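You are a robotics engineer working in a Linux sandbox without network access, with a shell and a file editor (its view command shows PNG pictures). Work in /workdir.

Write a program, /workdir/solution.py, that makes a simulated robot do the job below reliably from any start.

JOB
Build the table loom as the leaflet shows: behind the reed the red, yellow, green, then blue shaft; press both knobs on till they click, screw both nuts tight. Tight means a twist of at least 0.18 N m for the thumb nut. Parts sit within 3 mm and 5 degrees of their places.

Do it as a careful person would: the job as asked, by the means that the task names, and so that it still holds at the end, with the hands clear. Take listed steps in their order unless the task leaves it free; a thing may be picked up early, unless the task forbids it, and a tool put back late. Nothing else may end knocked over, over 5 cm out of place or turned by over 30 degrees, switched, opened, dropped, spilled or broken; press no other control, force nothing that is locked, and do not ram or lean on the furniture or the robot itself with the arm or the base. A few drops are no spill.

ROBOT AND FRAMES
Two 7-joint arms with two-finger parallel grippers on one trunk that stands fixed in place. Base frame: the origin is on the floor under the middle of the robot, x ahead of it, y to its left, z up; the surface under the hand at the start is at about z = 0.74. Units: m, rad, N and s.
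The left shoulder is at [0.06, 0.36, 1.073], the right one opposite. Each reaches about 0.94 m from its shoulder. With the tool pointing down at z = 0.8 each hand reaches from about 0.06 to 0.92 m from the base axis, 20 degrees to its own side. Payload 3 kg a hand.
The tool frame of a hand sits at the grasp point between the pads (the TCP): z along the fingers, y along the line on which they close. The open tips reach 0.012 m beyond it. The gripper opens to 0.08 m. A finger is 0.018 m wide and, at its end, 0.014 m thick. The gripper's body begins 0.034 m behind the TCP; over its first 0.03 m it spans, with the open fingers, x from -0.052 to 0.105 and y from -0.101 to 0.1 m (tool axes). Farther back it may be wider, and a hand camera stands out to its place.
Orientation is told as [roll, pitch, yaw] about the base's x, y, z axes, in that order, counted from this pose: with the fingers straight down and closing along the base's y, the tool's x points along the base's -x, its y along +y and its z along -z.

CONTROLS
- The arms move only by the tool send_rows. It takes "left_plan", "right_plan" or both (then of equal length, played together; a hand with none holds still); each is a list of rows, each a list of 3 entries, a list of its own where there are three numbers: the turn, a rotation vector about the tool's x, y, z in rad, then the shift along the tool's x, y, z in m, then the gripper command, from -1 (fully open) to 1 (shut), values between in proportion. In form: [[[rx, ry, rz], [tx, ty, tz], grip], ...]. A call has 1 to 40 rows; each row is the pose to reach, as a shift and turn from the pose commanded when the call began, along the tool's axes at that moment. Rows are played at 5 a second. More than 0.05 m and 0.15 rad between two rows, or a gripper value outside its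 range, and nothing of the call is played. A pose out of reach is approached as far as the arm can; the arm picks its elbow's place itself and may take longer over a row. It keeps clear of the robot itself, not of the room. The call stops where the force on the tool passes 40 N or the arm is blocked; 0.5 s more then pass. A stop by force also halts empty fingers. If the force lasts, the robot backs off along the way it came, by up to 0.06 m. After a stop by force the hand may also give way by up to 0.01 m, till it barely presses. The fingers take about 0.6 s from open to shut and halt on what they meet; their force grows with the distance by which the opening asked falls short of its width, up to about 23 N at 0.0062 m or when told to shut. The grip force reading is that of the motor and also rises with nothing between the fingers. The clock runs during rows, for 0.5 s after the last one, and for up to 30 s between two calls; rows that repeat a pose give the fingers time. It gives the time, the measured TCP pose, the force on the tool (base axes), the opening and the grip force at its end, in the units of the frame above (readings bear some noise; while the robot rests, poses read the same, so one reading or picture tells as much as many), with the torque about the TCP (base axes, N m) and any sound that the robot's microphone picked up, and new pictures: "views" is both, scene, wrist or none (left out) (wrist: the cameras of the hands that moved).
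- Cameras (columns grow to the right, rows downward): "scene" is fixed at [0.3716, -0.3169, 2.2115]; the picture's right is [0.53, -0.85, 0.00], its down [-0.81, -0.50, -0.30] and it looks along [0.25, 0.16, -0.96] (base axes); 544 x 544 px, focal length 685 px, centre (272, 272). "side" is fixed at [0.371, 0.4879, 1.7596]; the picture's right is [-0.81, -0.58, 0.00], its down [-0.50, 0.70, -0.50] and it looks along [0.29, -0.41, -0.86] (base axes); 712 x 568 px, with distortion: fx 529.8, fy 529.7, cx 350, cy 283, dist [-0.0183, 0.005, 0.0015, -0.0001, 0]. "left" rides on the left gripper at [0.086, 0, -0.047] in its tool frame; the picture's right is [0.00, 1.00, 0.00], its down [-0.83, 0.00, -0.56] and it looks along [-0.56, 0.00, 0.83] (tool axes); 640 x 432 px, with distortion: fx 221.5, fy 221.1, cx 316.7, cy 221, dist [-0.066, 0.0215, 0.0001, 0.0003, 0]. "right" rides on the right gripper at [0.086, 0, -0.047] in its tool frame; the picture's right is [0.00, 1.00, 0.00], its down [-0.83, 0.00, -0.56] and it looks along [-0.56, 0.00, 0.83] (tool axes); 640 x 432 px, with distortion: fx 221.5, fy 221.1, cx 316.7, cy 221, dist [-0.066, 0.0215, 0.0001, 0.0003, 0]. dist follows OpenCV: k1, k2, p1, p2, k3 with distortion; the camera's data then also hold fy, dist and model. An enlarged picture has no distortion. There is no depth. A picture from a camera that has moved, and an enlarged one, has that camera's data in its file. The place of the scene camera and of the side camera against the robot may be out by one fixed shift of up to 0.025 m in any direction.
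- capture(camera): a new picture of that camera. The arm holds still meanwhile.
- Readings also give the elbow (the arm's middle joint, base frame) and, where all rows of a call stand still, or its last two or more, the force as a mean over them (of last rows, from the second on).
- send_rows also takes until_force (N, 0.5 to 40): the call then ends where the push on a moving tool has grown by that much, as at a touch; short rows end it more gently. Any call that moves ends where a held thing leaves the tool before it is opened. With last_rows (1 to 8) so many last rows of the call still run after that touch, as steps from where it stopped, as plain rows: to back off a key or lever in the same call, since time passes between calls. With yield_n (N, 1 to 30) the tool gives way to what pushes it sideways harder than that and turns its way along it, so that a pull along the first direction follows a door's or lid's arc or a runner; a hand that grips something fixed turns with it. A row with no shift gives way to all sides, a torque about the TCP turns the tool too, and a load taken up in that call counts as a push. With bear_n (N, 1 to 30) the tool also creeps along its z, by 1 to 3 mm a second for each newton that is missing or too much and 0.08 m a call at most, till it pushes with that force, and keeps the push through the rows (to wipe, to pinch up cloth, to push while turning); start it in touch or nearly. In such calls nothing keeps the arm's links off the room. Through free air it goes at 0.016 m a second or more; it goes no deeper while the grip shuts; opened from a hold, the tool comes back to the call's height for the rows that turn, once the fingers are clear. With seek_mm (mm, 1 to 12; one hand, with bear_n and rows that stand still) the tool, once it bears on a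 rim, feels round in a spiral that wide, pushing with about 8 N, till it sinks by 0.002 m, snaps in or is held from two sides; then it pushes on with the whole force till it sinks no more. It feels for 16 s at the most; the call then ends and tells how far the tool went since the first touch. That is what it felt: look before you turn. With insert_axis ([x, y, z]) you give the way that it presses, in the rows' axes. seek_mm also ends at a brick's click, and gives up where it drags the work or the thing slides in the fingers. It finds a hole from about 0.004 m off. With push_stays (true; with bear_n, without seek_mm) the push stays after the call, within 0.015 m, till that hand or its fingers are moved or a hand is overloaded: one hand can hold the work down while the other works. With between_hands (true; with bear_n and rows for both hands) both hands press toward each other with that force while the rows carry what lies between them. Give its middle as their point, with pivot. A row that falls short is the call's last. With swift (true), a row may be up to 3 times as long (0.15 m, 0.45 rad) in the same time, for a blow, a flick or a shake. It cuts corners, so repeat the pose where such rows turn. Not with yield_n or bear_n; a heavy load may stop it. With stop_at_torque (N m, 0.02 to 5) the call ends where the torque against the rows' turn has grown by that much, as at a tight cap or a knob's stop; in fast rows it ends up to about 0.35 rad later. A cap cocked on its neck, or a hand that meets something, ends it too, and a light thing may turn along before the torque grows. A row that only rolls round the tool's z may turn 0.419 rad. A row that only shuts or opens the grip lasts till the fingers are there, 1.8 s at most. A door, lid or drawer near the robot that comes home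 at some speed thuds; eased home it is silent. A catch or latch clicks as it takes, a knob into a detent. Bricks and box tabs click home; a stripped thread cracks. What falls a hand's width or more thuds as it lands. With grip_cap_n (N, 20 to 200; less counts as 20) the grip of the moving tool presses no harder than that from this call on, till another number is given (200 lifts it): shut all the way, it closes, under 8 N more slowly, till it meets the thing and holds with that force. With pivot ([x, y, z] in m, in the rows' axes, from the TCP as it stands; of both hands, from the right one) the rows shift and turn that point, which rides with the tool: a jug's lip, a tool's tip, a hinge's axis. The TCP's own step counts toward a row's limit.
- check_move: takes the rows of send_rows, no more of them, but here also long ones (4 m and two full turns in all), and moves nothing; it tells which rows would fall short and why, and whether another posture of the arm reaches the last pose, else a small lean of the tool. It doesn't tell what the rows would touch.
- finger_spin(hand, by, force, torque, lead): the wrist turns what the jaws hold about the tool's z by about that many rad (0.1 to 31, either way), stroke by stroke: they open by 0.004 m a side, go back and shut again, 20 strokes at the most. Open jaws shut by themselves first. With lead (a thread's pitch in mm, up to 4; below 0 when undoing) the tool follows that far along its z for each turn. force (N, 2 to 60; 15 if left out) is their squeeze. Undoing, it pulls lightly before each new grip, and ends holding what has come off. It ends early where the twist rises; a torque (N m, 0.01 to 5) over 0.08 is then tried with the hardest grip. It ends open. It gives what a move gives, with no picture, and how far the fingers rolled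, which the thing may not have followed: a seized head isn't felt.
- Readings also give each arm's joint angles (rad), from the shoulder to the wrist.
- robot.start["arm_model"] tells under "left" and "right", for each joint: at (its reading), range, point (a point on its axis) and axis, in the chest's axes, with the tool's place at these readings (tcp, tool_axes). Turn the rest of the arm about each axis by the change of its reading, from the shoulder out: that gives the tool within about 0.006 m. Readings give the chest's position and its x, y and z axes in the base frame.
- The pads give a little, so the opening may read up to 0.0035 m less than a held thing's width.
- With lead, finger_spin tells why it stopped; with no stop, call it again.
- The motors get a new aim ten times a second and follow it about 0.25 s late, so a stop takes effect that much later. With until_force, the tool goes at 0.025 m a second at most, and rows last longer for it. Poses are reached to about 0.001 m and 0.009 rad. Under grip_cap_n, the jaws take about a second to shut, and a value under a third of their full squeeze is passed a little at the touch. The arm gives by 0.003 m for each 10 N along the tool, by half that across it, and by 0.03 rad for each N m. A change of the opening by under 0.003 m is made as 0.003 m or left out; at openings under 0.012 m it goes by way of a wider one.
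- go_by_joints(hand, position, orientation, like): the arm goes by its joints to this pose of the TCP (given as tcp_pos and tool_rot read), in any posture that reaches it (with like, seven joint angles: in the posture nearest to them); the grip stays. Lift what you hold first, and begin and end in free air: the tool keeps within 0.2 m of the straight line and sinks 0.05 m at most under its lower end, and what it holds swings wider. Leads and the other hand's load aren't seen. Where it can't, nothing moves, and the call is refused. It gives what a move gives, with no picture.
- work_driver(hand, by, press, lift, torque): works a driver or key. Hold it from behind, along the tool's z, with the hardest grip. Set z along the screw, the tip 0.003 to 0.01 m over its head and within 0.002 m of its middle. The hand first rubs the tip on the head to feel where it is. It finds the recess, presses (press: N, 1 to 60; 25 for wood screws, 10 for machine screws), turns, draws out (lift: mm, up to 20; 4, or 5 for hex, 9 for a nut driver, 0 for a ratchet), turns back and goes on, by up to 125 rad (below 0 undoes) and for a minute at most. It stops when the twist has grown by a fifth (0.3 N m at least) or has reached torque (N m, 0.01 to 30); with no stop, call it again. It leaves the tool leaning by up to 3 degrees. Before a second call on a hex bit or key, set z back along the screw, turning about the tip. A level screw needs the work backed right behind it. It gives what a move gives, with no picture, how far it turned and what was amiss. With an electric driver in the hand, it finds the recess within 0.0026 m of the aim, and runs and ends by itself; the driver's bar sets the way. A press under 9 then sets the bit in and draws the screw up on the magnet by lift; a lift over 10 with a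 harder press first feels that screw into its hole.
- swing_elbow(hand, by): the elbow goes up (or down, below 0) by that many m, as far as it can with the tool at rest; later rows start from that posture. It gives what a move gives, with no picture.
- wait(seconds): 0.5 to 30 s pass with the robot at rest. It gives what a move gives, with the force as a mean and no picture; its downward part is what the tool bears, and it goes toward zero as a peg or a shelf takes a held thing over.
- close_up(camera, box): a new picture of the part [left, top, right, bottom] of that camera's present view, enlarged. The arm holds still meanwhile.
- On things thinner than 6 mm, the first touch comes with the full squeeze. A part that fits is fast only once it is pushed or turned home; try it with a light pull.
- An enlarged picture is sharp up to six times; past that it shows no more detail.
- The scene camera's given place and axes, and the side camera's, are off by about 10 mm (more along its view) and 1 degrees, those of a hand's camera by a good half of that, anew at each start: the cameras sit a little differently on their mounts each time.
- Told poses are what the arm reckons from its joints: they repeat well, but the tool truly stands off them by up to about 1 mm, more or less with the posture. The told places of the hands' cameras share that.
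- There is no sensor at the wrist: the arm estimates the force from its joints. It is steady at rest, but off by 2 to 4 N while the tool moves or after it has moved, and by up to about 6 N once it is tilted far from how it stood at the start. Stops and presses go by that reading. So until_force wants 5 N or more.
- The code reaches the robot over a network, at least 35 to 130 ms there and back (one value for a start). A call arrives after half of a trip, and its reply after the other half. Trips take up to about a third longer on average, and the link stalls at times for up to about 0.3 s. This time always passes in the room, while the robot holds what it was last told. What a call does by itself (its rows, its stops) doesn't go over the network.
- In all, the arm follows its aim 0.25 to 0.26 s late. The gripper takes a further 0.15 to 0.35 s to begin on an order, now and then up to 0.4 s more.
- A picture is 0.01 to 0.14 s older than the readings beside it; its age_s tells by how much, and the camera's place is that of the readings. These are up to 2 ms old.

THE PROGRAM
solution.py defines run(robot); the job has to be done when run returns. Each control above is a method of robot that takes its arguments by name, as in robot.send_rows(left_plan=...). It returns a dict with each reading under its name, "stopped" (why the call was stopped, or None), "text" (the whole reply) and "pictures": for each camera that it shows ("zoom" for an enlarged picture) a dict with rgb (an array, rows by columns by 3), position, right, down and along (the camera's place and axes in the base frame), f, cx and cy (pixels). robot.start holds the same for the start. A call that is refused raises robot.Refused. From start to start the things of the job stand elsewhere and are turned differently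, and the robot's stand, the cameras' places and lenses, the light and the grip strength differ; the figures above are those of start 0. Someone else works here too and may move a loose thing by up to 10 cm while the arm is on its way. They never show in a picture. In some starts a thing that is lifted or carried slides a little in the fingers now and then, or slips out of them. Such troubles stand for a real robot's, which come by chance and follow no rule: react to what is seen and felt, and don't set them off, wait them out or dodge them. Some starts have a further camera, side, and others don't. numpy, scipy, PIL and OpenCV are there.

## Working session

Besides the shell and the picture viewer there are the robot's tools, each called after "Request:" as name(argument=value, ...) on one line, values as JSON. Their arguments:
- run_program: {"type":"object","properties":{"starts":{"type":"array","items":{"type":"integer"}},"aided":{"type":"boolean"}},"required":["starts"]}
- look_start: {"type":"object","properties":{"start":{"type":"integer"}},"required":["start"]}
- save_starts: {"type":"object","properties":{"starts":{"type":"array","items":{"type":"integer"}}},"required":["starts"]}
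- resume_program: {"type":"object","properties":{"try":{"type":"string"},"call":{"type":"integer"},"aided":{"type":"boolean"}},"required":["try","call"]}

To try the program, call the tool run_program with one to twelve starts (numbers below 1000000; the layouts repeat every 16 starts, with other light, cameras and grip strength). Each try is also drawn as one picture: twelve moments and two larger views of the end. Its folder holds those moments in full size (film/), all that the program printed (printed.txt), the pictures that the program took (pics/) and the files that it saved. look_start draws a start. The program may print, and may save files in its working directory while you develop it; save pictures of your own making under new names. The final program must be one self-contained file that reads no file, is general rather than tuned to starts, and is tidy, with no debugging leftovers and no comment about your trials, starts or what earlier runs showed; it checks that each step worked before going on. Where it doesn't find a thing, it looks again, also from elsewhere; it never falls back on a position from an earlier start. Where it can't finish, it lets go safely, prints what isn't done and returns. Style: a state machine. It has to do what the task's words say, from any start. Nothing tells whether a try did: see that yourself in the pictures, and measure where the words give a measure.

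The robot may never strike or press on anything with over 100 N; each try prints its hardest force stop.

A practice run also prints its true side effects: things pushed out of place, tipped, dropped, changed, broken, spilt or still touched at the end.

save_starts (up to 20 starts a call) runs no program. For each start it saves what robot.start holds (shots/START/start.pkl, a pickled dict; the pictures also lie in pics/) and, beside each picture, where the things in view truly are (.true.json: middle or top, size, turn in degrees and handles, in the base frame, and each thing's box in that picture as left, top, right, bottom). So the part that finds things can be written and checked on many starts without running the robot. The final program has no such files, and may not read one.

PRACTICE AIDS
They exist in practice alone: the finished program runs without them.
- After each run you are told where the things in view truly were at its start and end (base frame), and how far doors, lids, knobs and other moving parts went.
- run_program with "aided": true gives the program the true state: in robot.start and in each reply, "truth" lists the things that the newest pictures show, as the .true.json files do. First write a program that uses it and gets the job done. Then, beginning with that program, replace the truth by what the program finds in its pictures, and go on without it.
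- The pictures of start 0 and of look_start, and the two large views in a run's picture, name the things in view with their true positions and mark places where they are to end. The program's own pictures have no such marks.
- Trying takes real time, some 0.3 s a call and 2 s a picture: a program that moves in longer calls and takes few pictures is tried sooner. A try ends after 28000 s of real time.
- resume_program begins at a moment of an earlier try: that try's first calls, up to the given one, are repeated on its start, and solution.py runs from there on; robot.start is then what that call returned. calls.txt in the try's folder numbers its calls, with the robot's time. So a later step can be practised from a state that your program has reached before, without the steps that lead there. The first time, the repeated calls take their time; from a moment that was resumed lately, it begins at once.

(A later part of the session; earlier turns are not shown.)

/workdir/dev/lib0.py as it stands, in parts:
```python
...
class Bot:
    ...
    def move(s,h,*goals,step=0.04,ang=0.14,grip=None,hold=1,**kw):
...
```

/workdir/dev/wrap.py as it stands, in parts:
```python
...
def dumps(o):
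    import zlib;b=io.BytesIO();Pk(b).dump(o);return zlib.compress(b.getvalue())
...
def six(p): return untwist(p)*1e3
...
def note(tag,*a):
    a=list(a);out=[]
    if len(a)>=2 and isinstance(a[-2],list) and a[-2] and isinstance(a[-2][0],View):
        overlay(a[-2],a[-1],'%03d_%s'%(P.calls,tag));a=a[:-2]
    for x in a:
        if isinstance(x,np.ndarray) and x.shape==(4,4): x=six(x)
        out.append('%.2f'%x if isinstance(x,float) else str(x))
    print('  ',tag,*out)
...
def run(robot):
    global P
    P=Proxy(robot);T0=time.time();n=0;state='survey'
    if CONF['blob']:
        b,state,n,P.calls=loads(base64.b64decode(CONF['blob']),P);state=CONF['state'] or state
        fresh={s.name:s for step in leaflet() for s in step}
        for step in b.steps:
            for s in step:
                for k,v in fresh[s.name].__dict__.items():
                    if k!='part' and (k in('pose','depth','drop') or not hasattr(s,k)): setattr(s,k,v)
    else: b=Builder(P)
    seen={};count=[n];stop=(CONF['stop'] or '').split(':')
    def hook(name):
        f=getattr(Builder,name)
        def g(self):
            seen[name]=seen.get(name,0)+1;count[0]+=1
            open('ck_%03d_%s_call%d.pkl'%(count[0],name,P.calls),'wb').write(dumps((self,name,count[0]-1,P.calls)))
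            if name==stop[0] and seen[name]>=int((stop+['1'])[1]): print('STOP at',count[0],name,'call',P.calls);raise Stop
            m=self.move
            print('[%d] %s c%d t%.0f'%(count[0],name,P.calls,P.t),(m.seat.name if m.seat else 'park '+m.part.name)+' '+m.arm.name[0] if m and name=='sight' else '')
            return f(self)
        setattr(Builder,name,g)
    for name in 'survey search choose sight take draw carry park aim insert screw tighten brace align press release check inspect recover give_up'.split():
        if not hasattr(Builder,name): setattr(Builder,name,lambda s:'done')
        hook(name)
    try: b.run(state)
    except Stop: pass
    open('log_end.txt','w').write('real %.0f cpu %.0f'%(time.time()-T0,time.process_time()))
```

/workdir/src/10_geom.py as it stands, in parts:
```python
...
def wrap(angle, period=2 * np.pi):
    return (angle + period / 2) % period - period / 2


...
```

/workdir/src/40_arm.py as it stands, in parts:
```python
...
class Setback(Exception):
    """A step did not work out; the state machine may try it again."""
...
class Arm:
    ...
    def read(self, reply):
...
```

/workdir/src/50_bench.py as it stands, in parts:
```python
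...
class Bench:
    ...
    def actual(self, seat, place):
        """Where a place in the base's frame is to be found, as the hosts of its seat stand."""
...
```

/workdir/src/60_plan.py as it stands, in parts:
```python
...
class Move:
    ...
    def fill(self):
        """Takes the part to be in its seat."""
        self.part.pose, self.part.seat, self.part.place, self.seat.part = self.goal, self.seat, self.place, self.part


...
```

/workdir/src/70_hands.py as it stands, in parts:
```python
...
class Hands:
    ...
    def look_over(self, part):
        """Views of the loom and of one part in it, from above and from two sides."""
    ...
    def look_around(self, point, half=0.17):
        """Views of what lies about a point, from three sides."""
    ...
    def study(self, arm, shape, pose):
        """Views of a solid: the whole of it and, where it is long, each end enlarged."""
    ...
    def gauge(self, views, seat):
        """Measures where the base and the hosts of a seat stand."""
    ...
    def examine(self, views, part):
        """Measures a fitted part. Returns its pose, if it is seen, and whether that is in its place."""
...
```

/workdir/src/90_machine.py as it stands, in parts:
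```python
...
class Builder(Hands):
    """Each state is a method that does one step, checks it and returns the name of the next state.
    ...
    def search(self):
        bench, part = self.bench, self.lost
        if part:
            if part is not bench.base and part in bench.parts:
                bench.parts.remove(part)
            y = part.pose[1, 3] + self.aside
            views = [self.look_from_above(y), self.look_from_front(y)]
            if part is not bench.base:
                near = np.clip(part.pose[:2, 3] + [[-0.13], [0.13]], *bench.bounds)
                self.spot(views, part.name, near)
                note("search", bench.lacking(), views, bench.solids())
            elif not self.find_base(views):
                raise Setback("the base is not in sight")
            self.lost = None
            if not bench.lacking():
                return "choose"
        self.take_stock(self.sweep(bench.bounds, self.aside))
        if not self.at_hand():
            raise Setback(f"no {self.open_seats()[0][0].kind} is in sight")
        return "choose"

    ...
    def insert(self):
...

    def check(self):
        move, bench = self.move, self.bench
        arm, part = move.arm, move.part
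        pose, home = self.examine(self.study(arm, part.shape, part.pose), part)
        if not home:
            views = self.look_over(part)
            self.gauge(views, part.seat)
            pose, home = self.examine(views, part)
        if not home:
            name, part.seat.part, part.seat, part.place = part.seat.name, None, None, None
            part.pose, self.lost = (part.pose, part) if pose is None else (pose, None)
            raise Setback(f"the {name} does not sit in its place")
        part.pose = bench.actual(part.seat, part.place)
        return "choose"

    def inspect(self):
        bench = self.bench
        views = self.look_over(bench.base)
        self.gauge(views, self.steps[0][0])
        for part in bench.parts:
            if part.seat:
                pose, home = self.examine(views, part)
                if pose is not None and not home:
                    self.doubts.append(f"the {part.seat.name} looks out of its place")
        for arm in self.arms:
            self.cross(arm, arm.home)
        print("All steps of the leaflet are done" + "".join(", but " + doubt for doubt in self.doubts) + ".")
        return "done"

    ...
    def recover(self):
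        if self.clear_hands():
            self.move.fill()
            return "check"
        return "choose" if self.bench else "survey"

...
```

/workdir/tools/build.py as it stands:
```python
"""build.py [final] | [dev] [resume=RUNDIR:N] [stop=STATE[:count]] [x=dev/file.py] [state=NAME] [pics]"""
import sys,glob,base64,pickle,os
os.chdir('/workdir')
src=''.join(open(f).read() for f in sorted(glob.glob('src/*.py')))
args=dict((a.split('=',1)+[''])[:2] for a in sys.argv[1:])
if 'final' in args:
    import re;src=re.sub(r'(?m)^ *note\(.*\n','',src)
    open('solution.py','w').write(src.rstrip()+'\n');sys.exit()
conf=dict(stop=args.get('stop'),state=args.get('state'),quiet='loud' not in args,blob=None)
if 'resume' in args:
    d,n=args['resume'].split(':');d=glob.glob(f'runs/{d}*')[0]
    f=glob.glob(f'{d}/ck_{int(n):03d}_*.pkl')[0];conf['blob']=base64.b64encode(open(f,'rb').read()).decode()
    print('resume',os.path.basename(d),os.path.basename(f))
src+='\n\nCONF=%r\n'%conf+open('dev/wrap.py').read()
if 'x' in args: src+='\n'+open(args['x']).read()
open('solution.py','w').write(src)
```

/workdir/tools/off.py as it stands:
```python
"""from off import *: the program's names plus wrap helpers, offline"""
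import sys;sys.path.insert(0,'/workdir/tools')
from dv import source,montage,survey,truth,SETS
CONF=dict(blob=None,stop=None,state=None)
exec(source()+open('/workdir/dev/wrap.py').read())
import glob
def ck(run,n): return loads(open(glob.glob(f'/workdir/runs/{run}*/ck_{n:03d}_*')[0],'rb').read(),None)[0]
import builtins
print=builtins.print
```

Request:
resume_program(try="041_start1005", call=47, aided=true)

```text
start 1005: the program ran to its end; ended at 106 s after 5 calls; force stops 0; side effects: loom shaft yellow is still touched; picture: runs/042_start1005/film.png
truly, at the start (base frame, m): loom base middle [0.811, -0.046, 0.753], turned -95.0 degrees; loom side middle [0.788, 0.407, 0.79], turned -98.0 degrees; breast beam middle [0.825, 0.148, 0.753], turned 1.0 degrees; castle post middle [0.81, -0.484, 0.837], turned -125.0 degrees; loom side middle [0.826, 0.502, 0.79], turned -79.0 degrees; breast beam middle [0.787, 0.194, 0.753], turned -4.0 degrees; castle post middle [0.803, -0.573, 0.837], turned -67.0 degrees; cloth roller middle [0.588, -0.373, 0.761], turned 0.0 degrees; warp roller middle [0.662, -0.373, 0.761], turned 180.0 degrees; red heddle shaft middle [0.84, -0.34, 0.797], turned -90.0 degrees; yellow heddle shaft middle [0.756, -0.34, 0.797], turned -90.0 degrees; green heddle shaft middle [0.882, -0.34, 0.797], turned -90.0 degrees; blue heddle shaft middle [0.798, -0.34, 0.797], turned -90.0 degrees; loom reed middle [0.924, -0.34, 0.812], turned -90.0 degrees; reed cap middle [0.824, 0.255, 0.752], turned 3.0 degrees; castle top middle [0.78, 0.319, 0.748], turned -6.0 degrees
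truly, at the end (base frame, m): loom base middle [0.811, -0.046, 0.753], turned -95.0 degrees; loom side middle [0.788, 0.407, 0.79], turned -98.0 degrees; breast beam middle [0.825, 0.148, 0.753], turned 1.0 degrees; castle post middle [0.81, -0.484, 0.837], turned -125.0 degrees; loom side middle [0.826, 0.502, 0.79], turned -79.0 degrees; breast beam middle [0.787, 0.194, 0.753], turned -4.0 degrees; castle post middle [0.803, -0.573, 0.837], turned -67.0 degrees; cloth roller middle [0.588, -0.373, 0.761], turned 0.0 degrees; warp roller middle [0.662, -0.373, 0.761], turned 180.0 degrees; red heddle shaft middle [0.84, -0.34, 0.797], turned -90.0 degrees; yellow heddle shaft middle [0.761, -0.34, 0.797], turned -90.0 degrees; green heddle shaft middle [0.882, -0.34, 0.797], turned -90.0 degrees; blue heddle shaft middle [0.798, -0.34, 0.797], turned -90.0 degrees; loom reed middle [0.924, -0.34, 0.812], turned -90.0 degrees; reed cap middle [0.824, 0.255, 0.752], turned 3.0 degrees; castle top middle [0.78, 0.319, 0.748], turned -6.0 degrees
[2] choose c47 t0 
stile -1 90 45 2.6031532079954363
stile -1 -90 -45 inf
stile 1 90 45 1.806215501736398
stile 1 -90 -45 inf
heddle stopped in row 5 (right hand): the force on the tool changed by as much as was asked; the commanded pose now lies on the row's line, as far along as the tool got [ -0.3   0.1 -13.   -2.4   0.6   2.1] [-1.  -2.8 -0.3]
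[('red heddle shaft', [0.84, -0.34, 0.797], -90.0, 0), ('yellow heddle shaft', [0.761, -0.34, 0.797], -90.0, 6), ('green heddle shaft', [0.882, -0.34, 0.797], -90.0, 0), ('blue heddle shaft', [0.798, -0.34, 0.797], -90.0, 0)]
   heddle
```

```bash
cd /workdir && ls runs/042_start1005 runs/042_start1005/pics | head -30; python3 - <<'EOF'
import sys;sys.path.insert(0,'tools')
from off import *
b=ck('041',2)
for p in b.bench.parts: print(p.name,six(p.pose))
EOF
```

```text
runs/042_start1005:
calls.txt
ck_002_choose_call47.pkl
film
film.png
log.txt
log_end.txt
ov_052_heddle.jpg
pics
printed.txt
solution.py

runs/042_start1005/pics:
059_zoom.json
059_zoom.png
065_zoom.json
065_zoom.png
base [  810.7   -46.    739.2    -1.4     0.2 -1655.3]
side [814.1 499.9 740.7   0.   -0.2 197.2]
side [ 787.7  406.5  738.9    0.4    1.3 3010. ]
post [ 800.1 -572.3  739.1   -1.     0.3  398.1]
post [ 809.7 -483.6  739.8   -0.1    0.  -598.8]
reed [ 923.3 -338.3  745.4    0.4    0.2 1579. ]
red shaft [ 839.9 -339.7  745.3    0.4    0.6 1574.9]
yellow shaft [ 756.  -340.2  745.     0.1   -0.2 1577.6]
green shaft [ 881.6 -339.2  745.2    0.5    0.6 1576.5]
blue shaft [ 797.1 -340.3  744.9    0.3    0.1 1579.7]
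cloth roller [  586.3  -366.1   760.5     0.      0.  -1544.2]
warp roller [  659.9  -365.8   759.8    -0.2    -0.2 -1564.4]
beam [ 785.6  193.7  739.1    0.    -0.5 3080. ]
beam [823.7 148.1 739.2   0.3   0.1  17.7]
castle top [ 778.6  318.3  739.6   -0.    -0.2 3048.5]
reed cap [823.8 254.7 739.6   0.    0.   51.6]
knob [566.9 191.3 739.9   0.   -0.    0. ]
knob [ 569.6 -102.   740.    -0.    -0.     0. ]
nut [620.  308.8 740.   -0.   -0.    0. ]
nut [552.5  75.  739.9   0.    0.    0. ]
```

View /workdir/runs/042_start1005/pics/065_zoom.png

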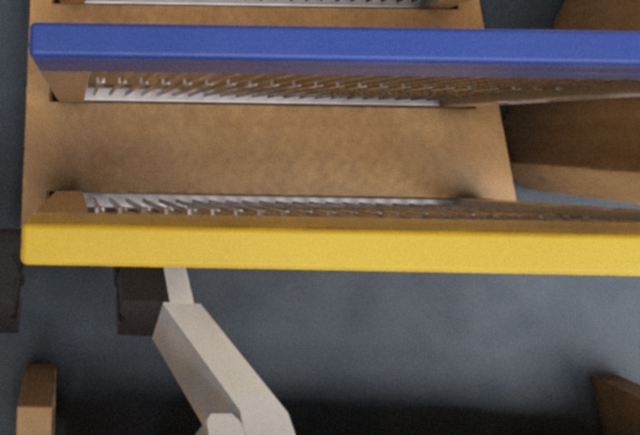

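```bash
cd /workdir && ls runs/040_start1004 | grep -v ck_ | tail -22; ls runs/040_start1004/pics | tail -5
```

```text
ov_424_examine.jpg
ov_430_sight.jpg
ov_446_aim.jpg
ov_457_examine.jpg
ov_462_sight.jpg
ov_476_aim.jpg
ov_487_examine.jpg
ov_491_sight.jpg
ov_505_aim.jpg
ov_517_examine.jpg
ov_522_sight.jpg
ov_535_search.jpg
ov_557_stock.jpg
ov_580_stock.jpg
ov_603_stock.jpg
ov_626_stock.jpg
ov_651_stock.jpg
ov_674_stock.jpg
ov_697_stock.jpg
pics
printed.txt
solution.py
743_zoom.png
746_zoom.json
746_zoom.png
748_zoom.json
748_zoom.png
```

```bash
cd /workdir && python3 - <<'EOF'
import re
p='src/90_machine.py';s=open(p).read()
old=s[s.index("    def check(self):"):s.index("    def inspect(self):")]
new='''    def check(self):
        arm, part = self.move.arm, self.move.part
        if not self.examine(self.study(arm, part.shape, part.pose), part)[1]:
            return "recheck"
        part.pose = self.bench.actual(part.seat, part.place)
        return "choose"

    def recheck(self):
        part = self.move.part
        views = self.look_over(part)
        self.gauge(views, part.seat)
        pose, home = self.examine(views, part)
        if not home:
            name, part.seat.part, part.seat, part.place = part.seat.name, None, None, None
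            part.pose, self.lost = (part.pose, part) if pose is None else (pose, None)
            raise Setback(f"the {name} does not sit in its place")
        part.pose = self.bench.actual(part.seat, part.place)
        return "choose"

'''
s=s.replace(old,new).replace('''            self.move.fill()
            return "check"''','''            self.move.fill()
            return "recheck"''')
open(p,'w').write(s)
p='dev/wrap.py';s=open(p).read()
s=s.replace("release check inspect","release check recheck inspect")
open(p,'w').write(s)
EOF
cat > dev/x_slip.py <<'EOF'
_search=Builder.search
def _s(self):
    part=self.lost
    if sum('is in sight' in s for s in self.setbacks)>=1: raise Stop
    if part and part is not self.bench.base and self.setbacks:
        views=self.look_around(part.pose[:3,3])
        open('drop_%03d.pkl'%P.calls,'wb').write(dumps((part.name,self.bench.parts.index(part),part.pose,views,self.bench,P.last.get('truth'))))
        note('around',views,[(part.shape,part.pose)])
    return _search(self)
Builder.search=_s
EOF
python3 tools/lint.py; python3 tools/build.py x=dev/x_slip.py
```

```text
undefined {}
attrs unknown {'close_up': 945, 'send_rows': 1484, 'finger_spin': 924, 'go_by_joints': 931, 'Refused': 2052}
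unused ['_', 'look_around']
long [983] lines 2059
```

Request:
run_program(starts=[1006,1007])

```text
start 1006: the program ran to its end; ended at 1752 s after 861 calls; force stops 1, the hardest at 40 N; side effects: none; picture: runs/043_start1006/film.png
truly, at the start (base frame, m): loom base middle [0.805, -0.059, 0.753], turned -99.0 degrees; loom side middle [0.694, 0.405, 0.79], turned -82.0 degrees; breast beam middle [0.763, 0.132, 0.753], turned 2.0 degrees; castle post middle [0.839, -0.493, 0.837], turned -89.0 degrees; loom side middle [0.788, 0.465, 0.79], turned -92.0 degrees; breast beam middle [0.818, 0.196, 0.753], turned -4.0 degrees; castle post middle [0.693, -0.592, 0.837], turned -101.0 degrees; cloth roller middle [0.588, -0.373, 0.761], turned 0.0 degrees; warp roller middle [0.662, -0.373, 0.761], turned 180.0 degrees; red heddle shaft middle [0.84, -0.34, 0.797], turned -90.0 degrees; yellow heddle shaft middle [0.756, -0.34, 0.797], turned -90.0 degrees; green heddle shaft middle [0.882, -0.34, 0.797], turned -90.0 degrees; blue heddle shaft middle [0.798, -0.34, 0.797], turned -90.0 degrees; loom reed middle [0.924, -0.34, 0.812], turned -90.0 degrees; reed cap middle [0.8, 0.25, 0.752], turned 1.0 degrees; castle top middle [0.788, 0.305, 0.748], turned -3.0 degrees
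truly, at the end (base frame, m): loom base middle [0.627, -0.057, 0.752], turned -89.0 degrees; loom side middle [0.629, -0.17, 0.799], turned 91.0 degrees; breast beam middle [0.495, -0.059, 0.845], turned -89.0 degrees; castle post middle [0.642, -0.144, 0.846], turned -89.0 degrees; loom side middle [0.625, 0.056, 0.799], turned -89.0 degrees; breast beam middle [0.758, -0.055, 0.847], turned -89.0 degrees; castle post middle [0.639, 0.03, 0.846], turned 91.0 degrees; cloth roller middle [0.535, -0.068, 0.817], turned 1.0 degrees; warp roller middle [0.719, -0.065, 0.819], turned -179.0 degrees; red heddle shaft middle [0.604, -0.058, 0.851], turned -89.0 degrees; yellow heddle shaft middle [0.628, -0.058, 0.851], turned -89.0 degrees; green heddle shaft middle [0.652, -0.057, 0.852], turned -89.0 degrees; blue heddle shaft middle [0.676, -0.057, 0.852], turned -89.0 degrees; loom reed middle [0.905, -0.34, 0.762], turned -90.0 degrees; reed cap middle [0.8, 0.25, 0.752], turned 1.0 degrees; castle top middle [0.64, -0.058, 0.922], turned -89.0 degrees
Setback: the knob is not between the fingers
Setback: the right hand has run into something
Setback: the reed is not where it was
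Setback: no reed is in sight

start 1007: the program ran to its end; ended at 1598 s after 897 calls; force stops 0; side effects: none; picture: runs/043_start1007/film.png
truly, at the start (base frame, m): loom base middle [0.754, -0.08, 0.753], turned -92.0 degrees; loom side middle [0.849, 0.399, 0.79], turned -88.0 degrees; breast beam middle [0.759, 0.114, 0.753], turned 5.0 degrees; castle post middle [0.865, -0.476, 0.837], turned -66.0 degrees; loom side middle [0.813, 0.447, 0.79], turned -87.0 degrees; breast beam middle [0.836, 0.198, 0.753], turned 5.0 degrees; castle post middle [0.919, -0.562, 0.837], turned -56.0 degrees; cloth roller middle [0.588, -0.373, 0.761], turned 0.0 degrees; warp roller middle [0.662, -0.373, 0.761], turned 180.0 degrees; red heddle shaft middle [0.84, -0.34, 0.797], turned -90.0 degrees; yellow heddle shaft middle [0.756, -0.34, 0.797], turned -90.0 degrees; green heddle shaft middle [0.882, -0.34, 0.797], turned -90.0 degrees; blue heddle shaft middle [0.798, -0.34, 0.797], turned -90.0 degrees; loom reed middle [0.924, -0.34, 0.812], turned -90.0 degrees; reed cap middle [0.81, 0.253, 0.752], turned -4.0 degrees; castle top middle [0.9, 0.315, 0.748], turned -1.0 degrees
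truly, at the end (base frame, m): loom base middle [0.609, -0.058, 0.752], turned -90.0 degrees; loom side middle [0.608, 0.055, 0.799], turned -89.0 degrees; breast beam middle [0.74, -0.057, 0.847], turned -90.0 degrees; castle post middle [0.621, 0.029, 0.846], turned 90.0 degrees; loom side middle [0.61, -0.171, 0.799], turned -89.0 degrees; breast beam middle [0.476, -0.059, 0.845], turned -90.0 degrees; castle post middle [0.623, -0.145, 0.846], turned -89.0 degrees; cloth roller middle [0.516, -0.069, 0.817], turned 0.0 degrees; warp roller middle [0.7, -0.067, 0.819], turned -179.0 degrees; red heddle shaft middle [0.586, -0.058, 0.851], turned -89.0 degrees; yellow heddle shaft middle [0.61, -0.058, 0.851], turned -89.0 degrees; green heddle shaft middle [0.634, -0.058, 0.852], turned -89.0 degrees; blue heddle shaft middle [0.658, -0.057, 0.852], turned -89.0 degrees; loom reed middle [0.551, -0.058, 0.816], turned -89.0 degrees; reed cap middle [0.55, -0.059, 0.885], turned -89.0 degrees; castle top middle [0.622, -0.058, 0.922], turned -89.0 degrees
All steps of the leaflet are done, but the reed looks out of its place, but the cloth knob looks out of its place, but the warp knob looks out of its place.
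```

```bash
cd /workdir; cat runs/043_start1007/log_end.txt; echo; tail -75 runs/043_start1007/log.txt | cut -c1-200; echo ======; tail -45 runs/043_start1006/log.txt | cut -c1-220
```

```text
real 2081 cpu 146
   aim
   goal [-0. -0.  0.  0.  0. -0.]
   held 0.92 [ 0.1  0.   0.4  0.  -0.2 -0.5]
[185] insert c811 t1494 
   over [ 0.6 -1.  19.4  2.4  0.1 -2.5]
   held 0.97 [-0.1  0.   0.   0.   0.2  0.4]
   sink [-0.7 -1.3 10.2  0.5  0.2 -2.1] [10.2 10.2] [-0.2 -2.2 -2.1]
[186] release c819 t1506 
[187] check c821 t1509 
   examine reed 0.90 [-0.3  0.4  0.2 10.  -1.5  1.4]
[188] choose c824 t1509 
[189] sight c824 t1509 reed cap l
   sight 0.96 [ 0.3  0.8 -1.4 -0.  -0.4 -1.4]
[190] take c829 t1517 
   take 21.50 False [-0.2  0.8  0.1  2.  -0.4 -1.4] [1.8 2.8 0.3]
[191] carry c832 t1523 
   carry 21.50
[192] aim c834 t1530 
   held 0.94 [ 0.1  0.1 -0.2  0.1 -0.7 -0.6]
   base 0.72 [-0.4  1.9 -2.5  1.3 -0.7 -4.4]
   host 0.89 [-0.5 -0.  -0.2  0.1 -2.2  1.7]
   aim
   goal [ 0.8  0.  -0.2 -0.1  2.2  1.7]
   held 0.95 [-0.2 -0.1 -0.4 -0.   1.2 -0.9]
[193] insert c846 t1538 
   over [-0.4 -0.  12.3  1.4  4.5  2.6]
   held 0.98 [-0.5  0.2  0.2  0.1 39.6 -1.4]
   sink [-0.1  0.2  4.1  1.4 42.2  1.3] [8.1 0.1] [-0.3  3.9 -1.6]
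[194] aim c854 t1546 
   held 0.98 [-0.2  0.1 -0.3  0.   1.2 -0.3]
   base 0.79 [ 0.2  0.1 -0.4  1.8 -0.4  0.6]
   host 0.93 [-0.2 -0.  -0.   0.8 -1.2  0.1]
   aim
   goal [ 0.4  0.1 -0.  -0.8  1.2  0.1]
   held 0.89 [-0.2 -0.2  0.2 -0.  -1.6  0.8]
[195] insert c866 t1554 
   over [-0.1  0.3 13.3  4.4 -1.8  1.2]
   held 0.99 [ 0.1 -0.   0.1  0.  -1.  -0.9]
   sink [ 0.4  1.4 10.7  2.4 -2.8  0.3] [10.4 11. ] [ 0.8  3.3 -0.5]
[196] insert c870 t1558 
   over [ 1.1  0.1 13.1  4.4 -2.8  0.3]
   held 0.98 [-2.2 -0.1  1.1 -0.1 34.7 -1.7]
   sink [-0.8 -0.1  6.4  4.3 37.  -1.3] [9.9 2.9] [1.6 0.2 4.7]
[197] insert c875 t1562 
   over [-1.2 -0.2 13.5 -0.5 -0.  -1.2]
   held 0.94 [-1.3  0.  -0.3 -0.  14.3  0.9]
   sink [-2.8 -0.1  3.  -0.5 14.2 -0.3] [4.3 1.6] [ 0.3  3.5 -1.8]
   held 0.97 [ -0.1   0.   -0.    0.  -15.2   0.5]
   sink [-2.5  0.4  0.9 -0.5 -8.   0.3] [0.1 1.6] [2.8 2.  2.1]
[198] release c881 t1567 
[199] check c883 t1570 
   examine reed cap 0.99 [ 0.5  0.2  0.8 -0.1  1.9  1.9]
[200] choose c886 t1570 
[201] inspect c886 t1570 
   base 0.79 [ 0.2 -1.7  3.2 -2.8  1.1  3.8]
   examine left side 0.93 [ 0.1  0.3 -0.3 -1.7 -0.3 -0.8]
   examine right side 0.89 [ 0.2 -0.3 -0.6  0.8 -1.7  0.4]
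   examine left post 0.94 [ 0.7 -0.3 -1.1 -0.8 -2.1 -2. ]
   examine right post 0.90 [ 0.3  0.1 -0.8  0.2 -0.  -0.6]
   examine reed 0.82 [ 0.2 -0.3  7.4 -3.1  0.9  0.7]
   examine red shaft 0.78 [ 1.2  0.3 -0.3 -8.3  8.   1.3]
   examine yellow shaft 0.70 [ 1.1  0.4 -0.9 -7.1  6.2  2.8]
   examine green shaft 0.90 [ 1.   0.1 -0.5 -0.1  4.6  2.6]
   examine blue shaft 0.73 [-0.2 -0.4 -0.7  0.5  3.7  2.4]
   examine cloth roller 0.89 [ 1.4 -0.3 -0.6 -0.  -2.2 -1.1]
   examine warp roller 0.95 [ 1.4 -0.2 -0.2  0.   1.   1.1]
   examine front beam 0.86 [ 0.4 -0.4  0.2  2.4  0.  -1.1]
   examine back beam 0.97 [-0.2  0.2 -0.1  3.8 -1.6 -2.4]
   examine castle top 0.94 [ 0.8  0.  -0.5  1.8 -0.6 11.6]
   examine reed cap 0.94 [-0.1  0.1  0.5 -2.8 -3.   1.6]
   examine cloth knob 0.96 [ 0.   0.5  3.4 -0.  -0.1 -0. ]
   examine warp knob 0.93 [ 0.3  0.   3.1 -0.   0.   0. ]
   examine left nut 0.78 [ 0.5 -0.  -1.7 -0.   0.2 -0. ]
   examine right nut 0.74 [-0.2  0.2 -1.2  0.1 -0.1 -0. ]
All steps of the leaflet are done, but the reed looks out of its place, but the cloth knob looks out of its place, but the warp knob looks out of its place.
======
[181] insert c771 t1597 
   over [ 0.5 -0.3 19.3  3.7  0.4 -1.6]
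   held 0.92 [-0.6  0.3 -0.2  0.1  2.5  0.4]
   sink [ 1.2 -3.3 15.8 -3.2 -1.1 -1.3] [15.7 15.9] [-0.5  1.5  2.3]
[182] insert c776 t1606 
   over [ 0.5  0.3 19.2 -3.2 -1.1 -1.3]
   held 0.96 [ 0.1  0.1  0.   0.  -0.5  1. ]
   sink [ 0.7 -0.7 15.9 -0.2  0.4 -0.2] [15.9 15.9] [-0.2  0.1  1.3]
[183] insert c784 t1616 
   over [-0.6 -0.2 19.1 -0.2  0.4 -0.2]
   held 0.99 [ 0.  -0.3  0.1 -0.1 -0.2  0.9]
   sink [-0.9 -0.8 15.9 -0.3  0.2  0.7] [15.9 15.9] [-0.2  1.   2.7]
[184] insert c789 t1622 
   over [-0.   1.2 19.8 -0.3  0.2  0.7]
   held 0.91 [ 0.   0.3 -0.   0.1 -0.1 -0.5]
   sink [ 0.5  0.4 15.9 -0.2  0.1  0.2] [15.9 15.9] [0.2 1.  2.7]
[185] aim c795 t1629 
   held 0.93 [ 0.  -0.1  0.1 -0.   0.1 -0.9]
   base 0.89 [ 0.   0.  -0.1  0.1  0.3  0.1]
   aim
   goal [ 0.  0.  0.  0.  0. -0.]
   held 0.88 [ 0.1  0.   0.1  0.  -0.4 -0.6]
[186] insert c807 t1639 
   over [-0.2 -0.8 19.3 -0.1  1.  -1.4]
   held 0.99 [ 0.  -0.1  0.1 -0.  -0.3  1.1]
   sink [ 0.3 -2.9 16.1 -0.1 -0.3 -0.3] [16.1 16.1] [0.8 1.4 1.2]
[187] insert c812 t1647 
   over [ 0.6  1.2 19.1 -0.1 -0.3 -0.3]
   TEXT send_rows ['stopped in row 3 (right hand): the force on the tool passed its limit at 40 N (the readings are from after the stop); the commanded pose is now the measured one']
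Setback: the right hand has run into something
[188] recover c815 t1649 
[189] choose c821 t1666 
[190] sight c821 t1666 reed r
   sight 0.24 [-4.9 -3.   0.1  0.1 -0.1 -0.4]
Setback: the reed is not where it was
[191] recover c825 t1670 
[192] choose c827 t1676 
[193] search c827 t1676 
   around
   search ['reed']
   stock ['reed']
Setback: no reed is in sight
[194] recover c860 t1745 
[195] choose c861 t1752 
[196] search c861 t1752 
```

View /workdir/runs/043_start1007/film.png

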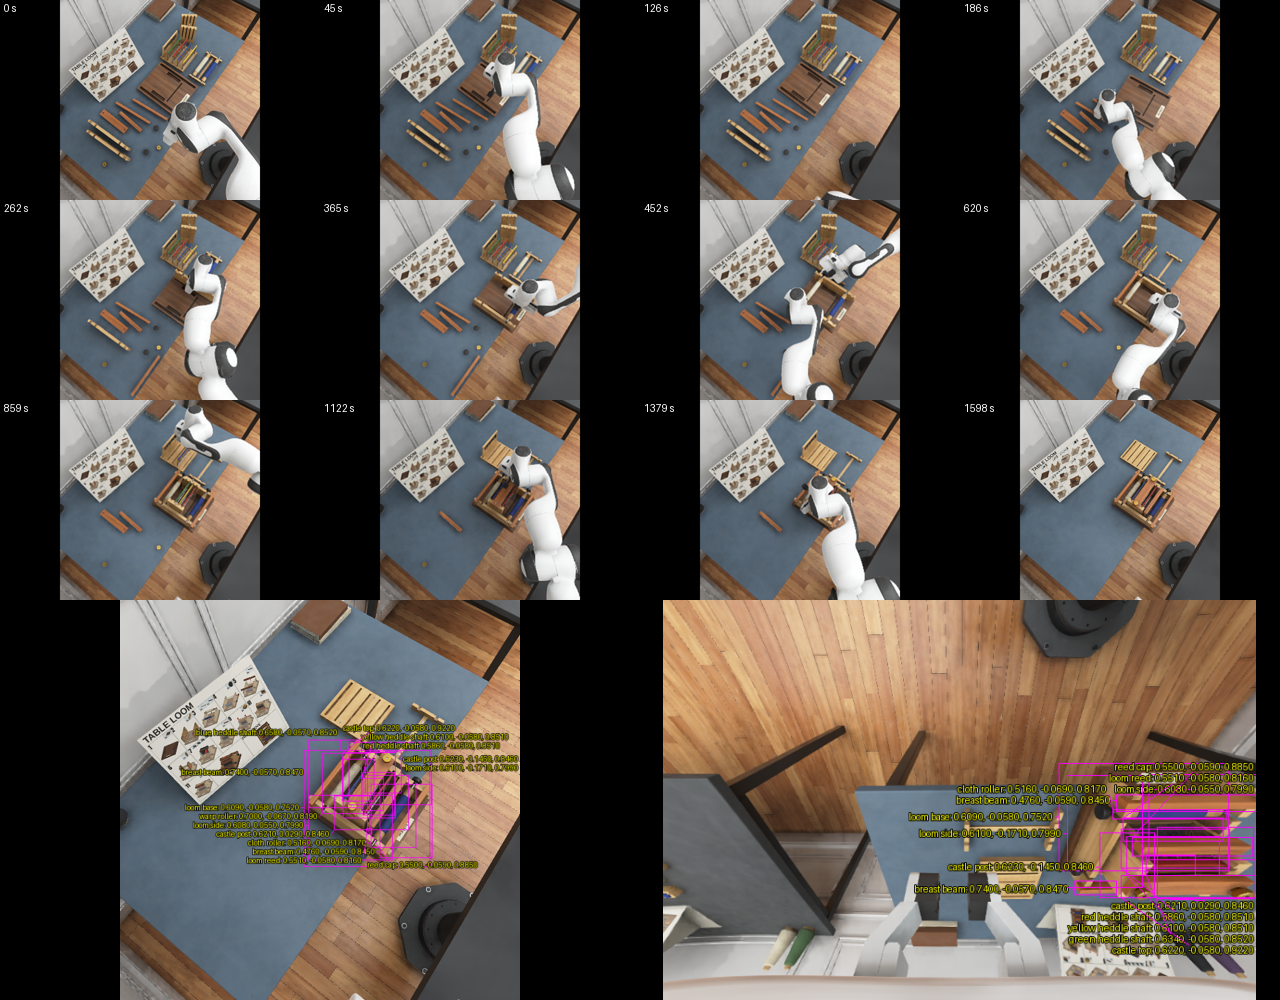

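```bash
cd /workdir && grep -n -A62 "sight.* reed r" runs/043_start1006/log.txt | head -80 | cut -c1-200; echo; grep -B1 -A14 "press c" runs/043_start1007/log.txt | cut -c1-160; grep -A8 "brace c" runs/043_start1007/log.txt | cut -c1-160
```

```text
493:[175] sight c727 t1545 reed r
494-   sight 0.69 [-2.1 -0.4 -0.9 -0.7  0.2 -0.1]
495-[176] take c734 t1558 
496-   take 11.10 False [-0.2  1.3 -1.1 -8.2  2.9  2.1] [-3.   1.1  4.4]
497-[177] carry c737 t1564 
498-   carry 7.60
499-[178] aim c739 t1572 
500-   held 0.92 [ 0.3 -0.2 -2.2 -0.   5.3 -0.4]
501-   base 0.90 [ 0.3  0.5  0.4  0.8 -1.2 -6.9]
502-   aim
503-   goal [ 0. -0.  0. -0. -0. -0.]
504-   held 0.95 [-0.3  0.3  0.2  0.1  2.  -1.7]
505-[179] insert c751 t1581 
506-   over [ 0.1 -0.7 19.  -3.2 -3.6 -1.6]
507-   held 1.00 [-0.3 -0.2 -0.1 -0.1  1.7  0.6]
508-   sink [ 1.4 -1.2 16.1 -5.2 -0.8  1.9] [16.  16.2] [-0.3  2.1  0.1]
509-[180] aim c759 t1588 
510-   held 0.94 [-0.1  0.1 -0.2  0.   0.3 -1.8]
511-   base 0.90 [-0.  -0.3  0.1 -0.1  0.6  0.2]
512-   aim
513-   goal [ 0.  0. -0. -0. -0.  0.]
514-   held 0.93 [ 0.5 -0.2  0.2 -0.1 -1.7  1.3]
515-[181] insert c771 t1597 
516-   over [ 0.5 -0.3 19.3  3.7  0.4 -1.6]
517-   held 0.92 [-0.6  0.3 -0.2  0.1  2.5  0.4]
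518-   sink [ 1.2 -3.3 15.8 -3.2 -1.1 -1.3] [15.7 15.9] [-0.5  1.5  2.3]
519-[182] insert c776 t1606 
520-   over [ 0.5  0.3 19.2 -3.2 -1.1 -1.3]
521-   held 0.96 [ 0.1  0.1  0.   0.  -0.5  1. ]
522-   sink [ 0.7 -0.7 15.9 -0.2  0.4 -0.2] [15.9 15.9] [-0.2  0.1  1.3]
523-[183] insert c784 t1616 
524-   over [-0.6 -0.2 19.1 -0.2  0.4 -0.2]
525-   held 0.99 [ 0.  -0.3  0.1 -0.1 -0.2  0.9]
526-   sink [-0.9 -0.8 15.9 -0.3  0.2  0.7] [15.9 15.9] [-0.2  1.   2.7]
527-[184] insert c789 t1622 
528-   over [-0.   1.2 19.8 -0.3  0.2  0.7]
529-   held 0.91 [ 0.   0.3 -0.   0.1 -0.1 -0.5]
530-   sink [ 0.5  0.4 15.9 -0.2  0.1  0.2] [15.9 15.9] [0.2 1.  2.7]
531-[185] aim c795 t1629 
532-   held 0.93 [ 0.  -0.1  0.1 -0.   0.1 -0.9]
533-   base 0.89 [ 0.   0.  -0.1  0.1  0.3  0.1]
534-   aim
535-   goal [ 0.  0.  0.  0.  0. -0.]
536-   held 0.88 [ 0.1  0.   0.1  0.  -0.4 -0.6]
537-[186] insert c807 t1639 
538-   over [-0.2 -0.8 19.3 -0.1  1.  -1.4]
539-   held 0.99 [ 0.  -0.1  0.1 -0.  -0.3  1.1]
540-   sink [ 0.3 -2.9 16.1 -0.1 -0.3 -0.3] [16.1 16.1] [0.8 1.4 1.2]
541-[187] insert c812 t1647 
542-   over [ 0.6  1.2 19.1 -0.1 -0.3 -0.3]
543-   TEXT send_rows ['stopped in row 3 (right hand): the force on the tool passed its limit at 40 N (the readings are from after the stop); the commanded pose is now the measured one']
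544-Setback: the right hand has run into something
545-[188] recover c815 t1649 
546-[189] choose c821 t1666 
547:[190] sight c821 t1666 reed r
548-   sight 0.24 [-4.9 -3.   0.1  0.1 -0.1 -0.4]
549-Setback: the reed is not where it was
550-[191] recover c825 t1670 
551-[192] choose c827 t1676 
552-[193] search c827 t1676 
553-   around
554-   search ['reed']
555-   stock ['reed']
556-Setback: no reed is in sight
557-[194] recover c860 t1745 
558-[195] choose c861 t1752 
559-[196] search c861 t1752 

   stub 1.00 [ 2.3 -2.3 -0.1  0.   0.  -0. ]
[57] press c266 t438 
   over [-0.2 -0.1 21.8 -1.6 -0.1 -1.5]
   push [-0.2 -0.1  2.1 -1.6 -0.1 -1.5] 7.65 -276.60
   push [-0.4 -0.7  2.1 -2.   1.2 -1.1] 9.06 -276.49
   push [-0.3 -1.2  2.  -6.3  5.8 -0.1] 12.05 -276.39
   push [-0.  -1.2  2.3 -8.7  6.8  0.6] 14.90 -276.50
   push [-0.5 -1.2  2.2 -8.7  6.8  0.6] 16.25 -276.40
   push [-0.4 -1.4  2.1 -7.1 12.9  1.8] 19.65 -276.19
   TEXT send_rows ['heard: snap']
   push [-0.8 -1.   1.5 -3.6 10.6 -0. ] 22.05 -275.40
[58] release c279 t457 
[59] choose c281 t460 
[60] sight c281 t460 park knob l
   sight 0.84 [-2.1 -1.2 -0.6  0.1  0.   0. ]
[61] take c284 t474 
--
   stub 1.00 [ 3.5  0.2 -0.1 -0.  -0.   0. ]
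[70] press c311 t525 
   over [-0.2 -0.  22.6 -3.2  1.1  6.2]
   push [ 0.1  0.4 12.6 -3.2  1.1  6.2] 1.75 -286.00
   push [ 0.2  0.4 10.9 -3.2  1.1  6.2] 1.45 -282.90
   push [ 0.4 -0.1  9.  -3.2  1.1  6.2] 2.15 -280.00
   push [ 0.6  0.5  8.6 -3.2  1.1  6.2] 3.35 -278.60
   push [ 0.6  0.2  6.2 -3.2  1.1  6.2] 5.15 -276.00
   push [ 0.7 -0.1  6.1 -2.7  3.2  5.7] 8.10 -275.70
   push [ 0.8  0.   6.2 -5.2  2.9  7. ] 10.85 -275.70
   push [ 0.8 -0.   6.4 -7.   3.9  8. ] 14.50 -275.50
   push [ 1.1 -0.3  6.7 -2.1  5.7  2.9] 17.50 -275.40
   push [ 1.1 -0.8  7.  -4.3  7.3  3. ] 21.60 -274.80
   TEXT send_rows ['heard: snap']
   push [ 1.4 -1.1  6.5  1.7  6.7  2.9] 22.85 -274.20
[71] release c330 t549 
[55] brace c257 t428 
   base 0.86 [-0.4  0.  -3.5  4.8  0.  -5.2]
   host 0.96 [-0.3  0.3 -0.1  0.  -0.1 -2. ]
   brace
   braced [ 0.1 -0.7 -0.6  3.3 -2.7  3. ] [ 0.8  3.1 -0.5]
[56] align c263 t437 
   held 0.83 [ 0.2  0.1  0.2  0.  -0.1  0. ]
   stub 1.00 [ 2.3 -2.3 -0.1  0.   0.  -0. ]
[57] press c266 t438 
--
[68] brace c303 t515 
   base 0.89 [ 1.3  0.5  0.2 -1.5 -1.4 -0.2]
   host 0.96 [-0.3 -0.2 -0.1  0.  -0.1  0.6]
   brace
   braced [ 0.7 -0.  -0.1 -2.2  0.3 -2.1] [ 1.8  2.1 -0.8]
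[69] align c308 t523 
   held 0.96 [ 0.3  0.2  0.1  0.1 -0.1  0. ]
   stub 1.00 [ 3.5  0.2 -0.1 -0.  -0.   0. ]
[70] press c311 t525 
```

```bash
cd /workdir && for r in 043_start1006 043_start1007; do echo == $r; awk '/^\[/{ if ($2=="sight") {printf "\n%s %s %s %s %s %s:", $1,$4,$5,$6,$7,$8} else if ($2!="choose"&&$2!="take"&&$2!="carry"&&$2!="release") printf " %s", substr($2,1,3)} /Setback/{printf " !!%s", $0}' runs/$r/log.txt; echo; done; ls runs/043_start1006 | grep ov_ | tail -8
```

```text
== 043_start1006
 sur
[3] t91 park knob l : par
[8] t145 park base l : dra sea
[13] t188 right side l : aim ins aim ins che
[23] t248 left side l : aim ins aim ins che
[33] t305 cloth roller r : aim ins che
[41] t345 warp roller r : aim ins che
[49] t377 warp knob r : bra ali pre
[57] t431 cloth knob r : !!Setback: the knob is not between the fingers rec sea
[63] t488 cloth knob r : bra ali pre
[71] t543 back beam l : aim ins che
[79] t582 front beam l : aim ins che
[87] t615 left post r : aim ins che
[95] t660 right post r : aim ins che
[103] t698 red shaft r : aim ins che
[111] t736 yellow shaft r : aim ins che
[119] t772 green shaft r : aim ins che
[127] t810 blue shaft r : aim ins che
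[135] t846 castle top l : aim ins che
[143] t886 right nut l : aim ins scr scr scr scr tig scr scr tig
[158] t1274 park nut l : par
[163] t1298 left nut l : aim ins scr scr scr scr tig
[175] t1545 reed r  : aim ins aim ins ins ins ins aim ins ins !!Setback: the right hand has run into something rec
[190] t1666 reed r  : !!Setback: the reed is not where it was rec sea !!Setback: no reed is in sight rec sea
== 043_start1007
 sur
[3] t94 park base l : dra sea
[8] t168 park beam l : par
[13] t199 park base r : dra sea
[18] t235 right side l : aim ins che
[26] t281 left side l : aim ins aim ins che
[36] t334 cloth roller r : aim ins che
[44] t373 warp roller r : aim ins che
[52] t407 warp knob r : bra ali pre
[60] t460 park knob l : par
[65] t489 cloth knob r : bra ali pre
[73] t552 back beam l : aim ins che
[81] t591 front beam l : aim ins che
[89] t628 left post r : aim ins che
[97] t674 right post r : aim ins che
[105] t714 red shaft r : aim ins aim ins ins che
[116] t781 yellow shaft r : aim ins che
[124] t817 green shaft r : aim ins che
[132] t855 blue shaft r : aim ins che
[140] t892 castle top l : aim ins che
[148] t935 right nut l : aim ins aim ins scr scr scr scr tig
[162] t1163 left nut l : aim ins scr scr scr scr tig
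[174] t1396 reed r  : aim ins aim ins ins ins ins aim ins che
[189] t1509 reed cap l : aim ins aim ins ins ins che ins
ov_734_sight.jpg
ov_749_aim.jpg
ov_769_aim.jpg
ov_805_aim.jpg
ov_825_sight.jpg
ov_833_around.jpg
ov_838_search.jpg
ov_860_stock.jpg
```

```bash
cd /workdir && sed -n '748,816p' runs/043_start1006/calls.txt | cut -c1-150; ls runs/043_start1006/pics | wc -l; ls runs/043_start1006/pics | tail -60 | tr '\n' ' '
```

```text
748 1577.2 s close_up
749 1577.3 s close_up
750 1581.0 s send_rows
751 1581.0 s close_up
752 1582.6 s send_rows
753 1583.4 s send_rows
754 1584.2 s send_rows
755 1584.9 s send_rows
756 1585.7 s send_rows
757 1586.9 s send_rows
758 1587.0 s close_up
759 1588.0 s send_rows
760 1590.5 s send_rows
761 1590.5 s close_up
762 1591.7 s send_rows
763 1591.8 s close_up
764 1591.8 s close_up
765 1591.9 s close_up
766 1593.5 s send_rows
767 1593.6 s close_up
768 1593.6 s close_up
769 1593.7 s close_up
770 1597.4 s send_rows
771 1597.4 s close_up
772 1599.0 s send_rows
773 1603.4 s send_rows
774 1604.7 s send_rows
775 1604.7 s close_up
776 1605.7 s send_rows
777 1606.7 s send_rows
778 1607.5 s send_rows
779 1608.3 s send_rows
780 1609.0 s send_rows
781 1614.4 s send_rows
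782 1615.5 s send_rows
783 1615.5 s close_up
784 1616.5 s send_rows
785 1617.5 s send_rows
786 1620.2 s send_rows
787 1621.3 s send_rows
788 1621.4 s close_up
789 1622.4 s send_rows
790 1623.3 s send_rows
791 1624.1 s send_rows
792 1627.0 s send_rows
793 1628.1 s send_rows
794 1628.1 s close_up
795 1629.1 s send_rows
796 1631.5 s send_rows
797 1631.6 s close_up
798 1632.8 s send_rows
799 1632.8 s close_up
800 1632.9 s close_up
801 1632.9 s close_up
802 1634.7 s send_rows
803 1634.7 s close_up
804 1634.8 s close_up
805 1634.9 s close_up
806 1638.6 s send_rows
807 1638.6 s close_up
808 1640.2 s send_rows
809 1644.4 s send_rows
810 1645.7 s send_rows
811 1645.7 s close_up
812 1646.7 s send_rows
813 1647.7 s send_rows
814 1648.4 s send_rows
815 1649.4 s send_rows
816 1655.0 s send_rows
672
826_zoom.json 826_zoom.png 830_zoom.json 830_zoom.png 838_zoom.json 838_zoom.png 843_zoom.json 843_zoom.png 849_zoom.json 849_zoom.png 852_zoom.json 852_zoom.png 854_zoom.json 854_zoom.png 855_zoom.json 855_zoom.png 856_zoom.json 856_zoom.png 858_zoom.json 858_zoom.png 859_zoom.json 859_zoom.png 860_zoom.json 860_zoom.png 862_zoom.json 862_zoom.png 867_zoom.json 867_zoom.png 879_zoom.json 879_zoom.png 880_zoom.json 880_zoom.png 881_zoom.json 881_zoom.png 885_zoom.json 885_zoom.png 887_zoom.json 887_zoom.png 889_zoom.json 889_zoom.png 891_zoom.json 891_zoom.png 894_zoom.json 894_zoom.png 898_zoom.json 898_zoom.png 900_zoom.json 900_zoom.png 902_zoom.json 902_zoom.png 905_zoom.json 905_zoom.png 907_zoom.json 907_zoom.png 912_zoom.json 912_zoom.png 914_zoom.json 914_zoom.png 917_zoom.json 917_zoom.png 
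```

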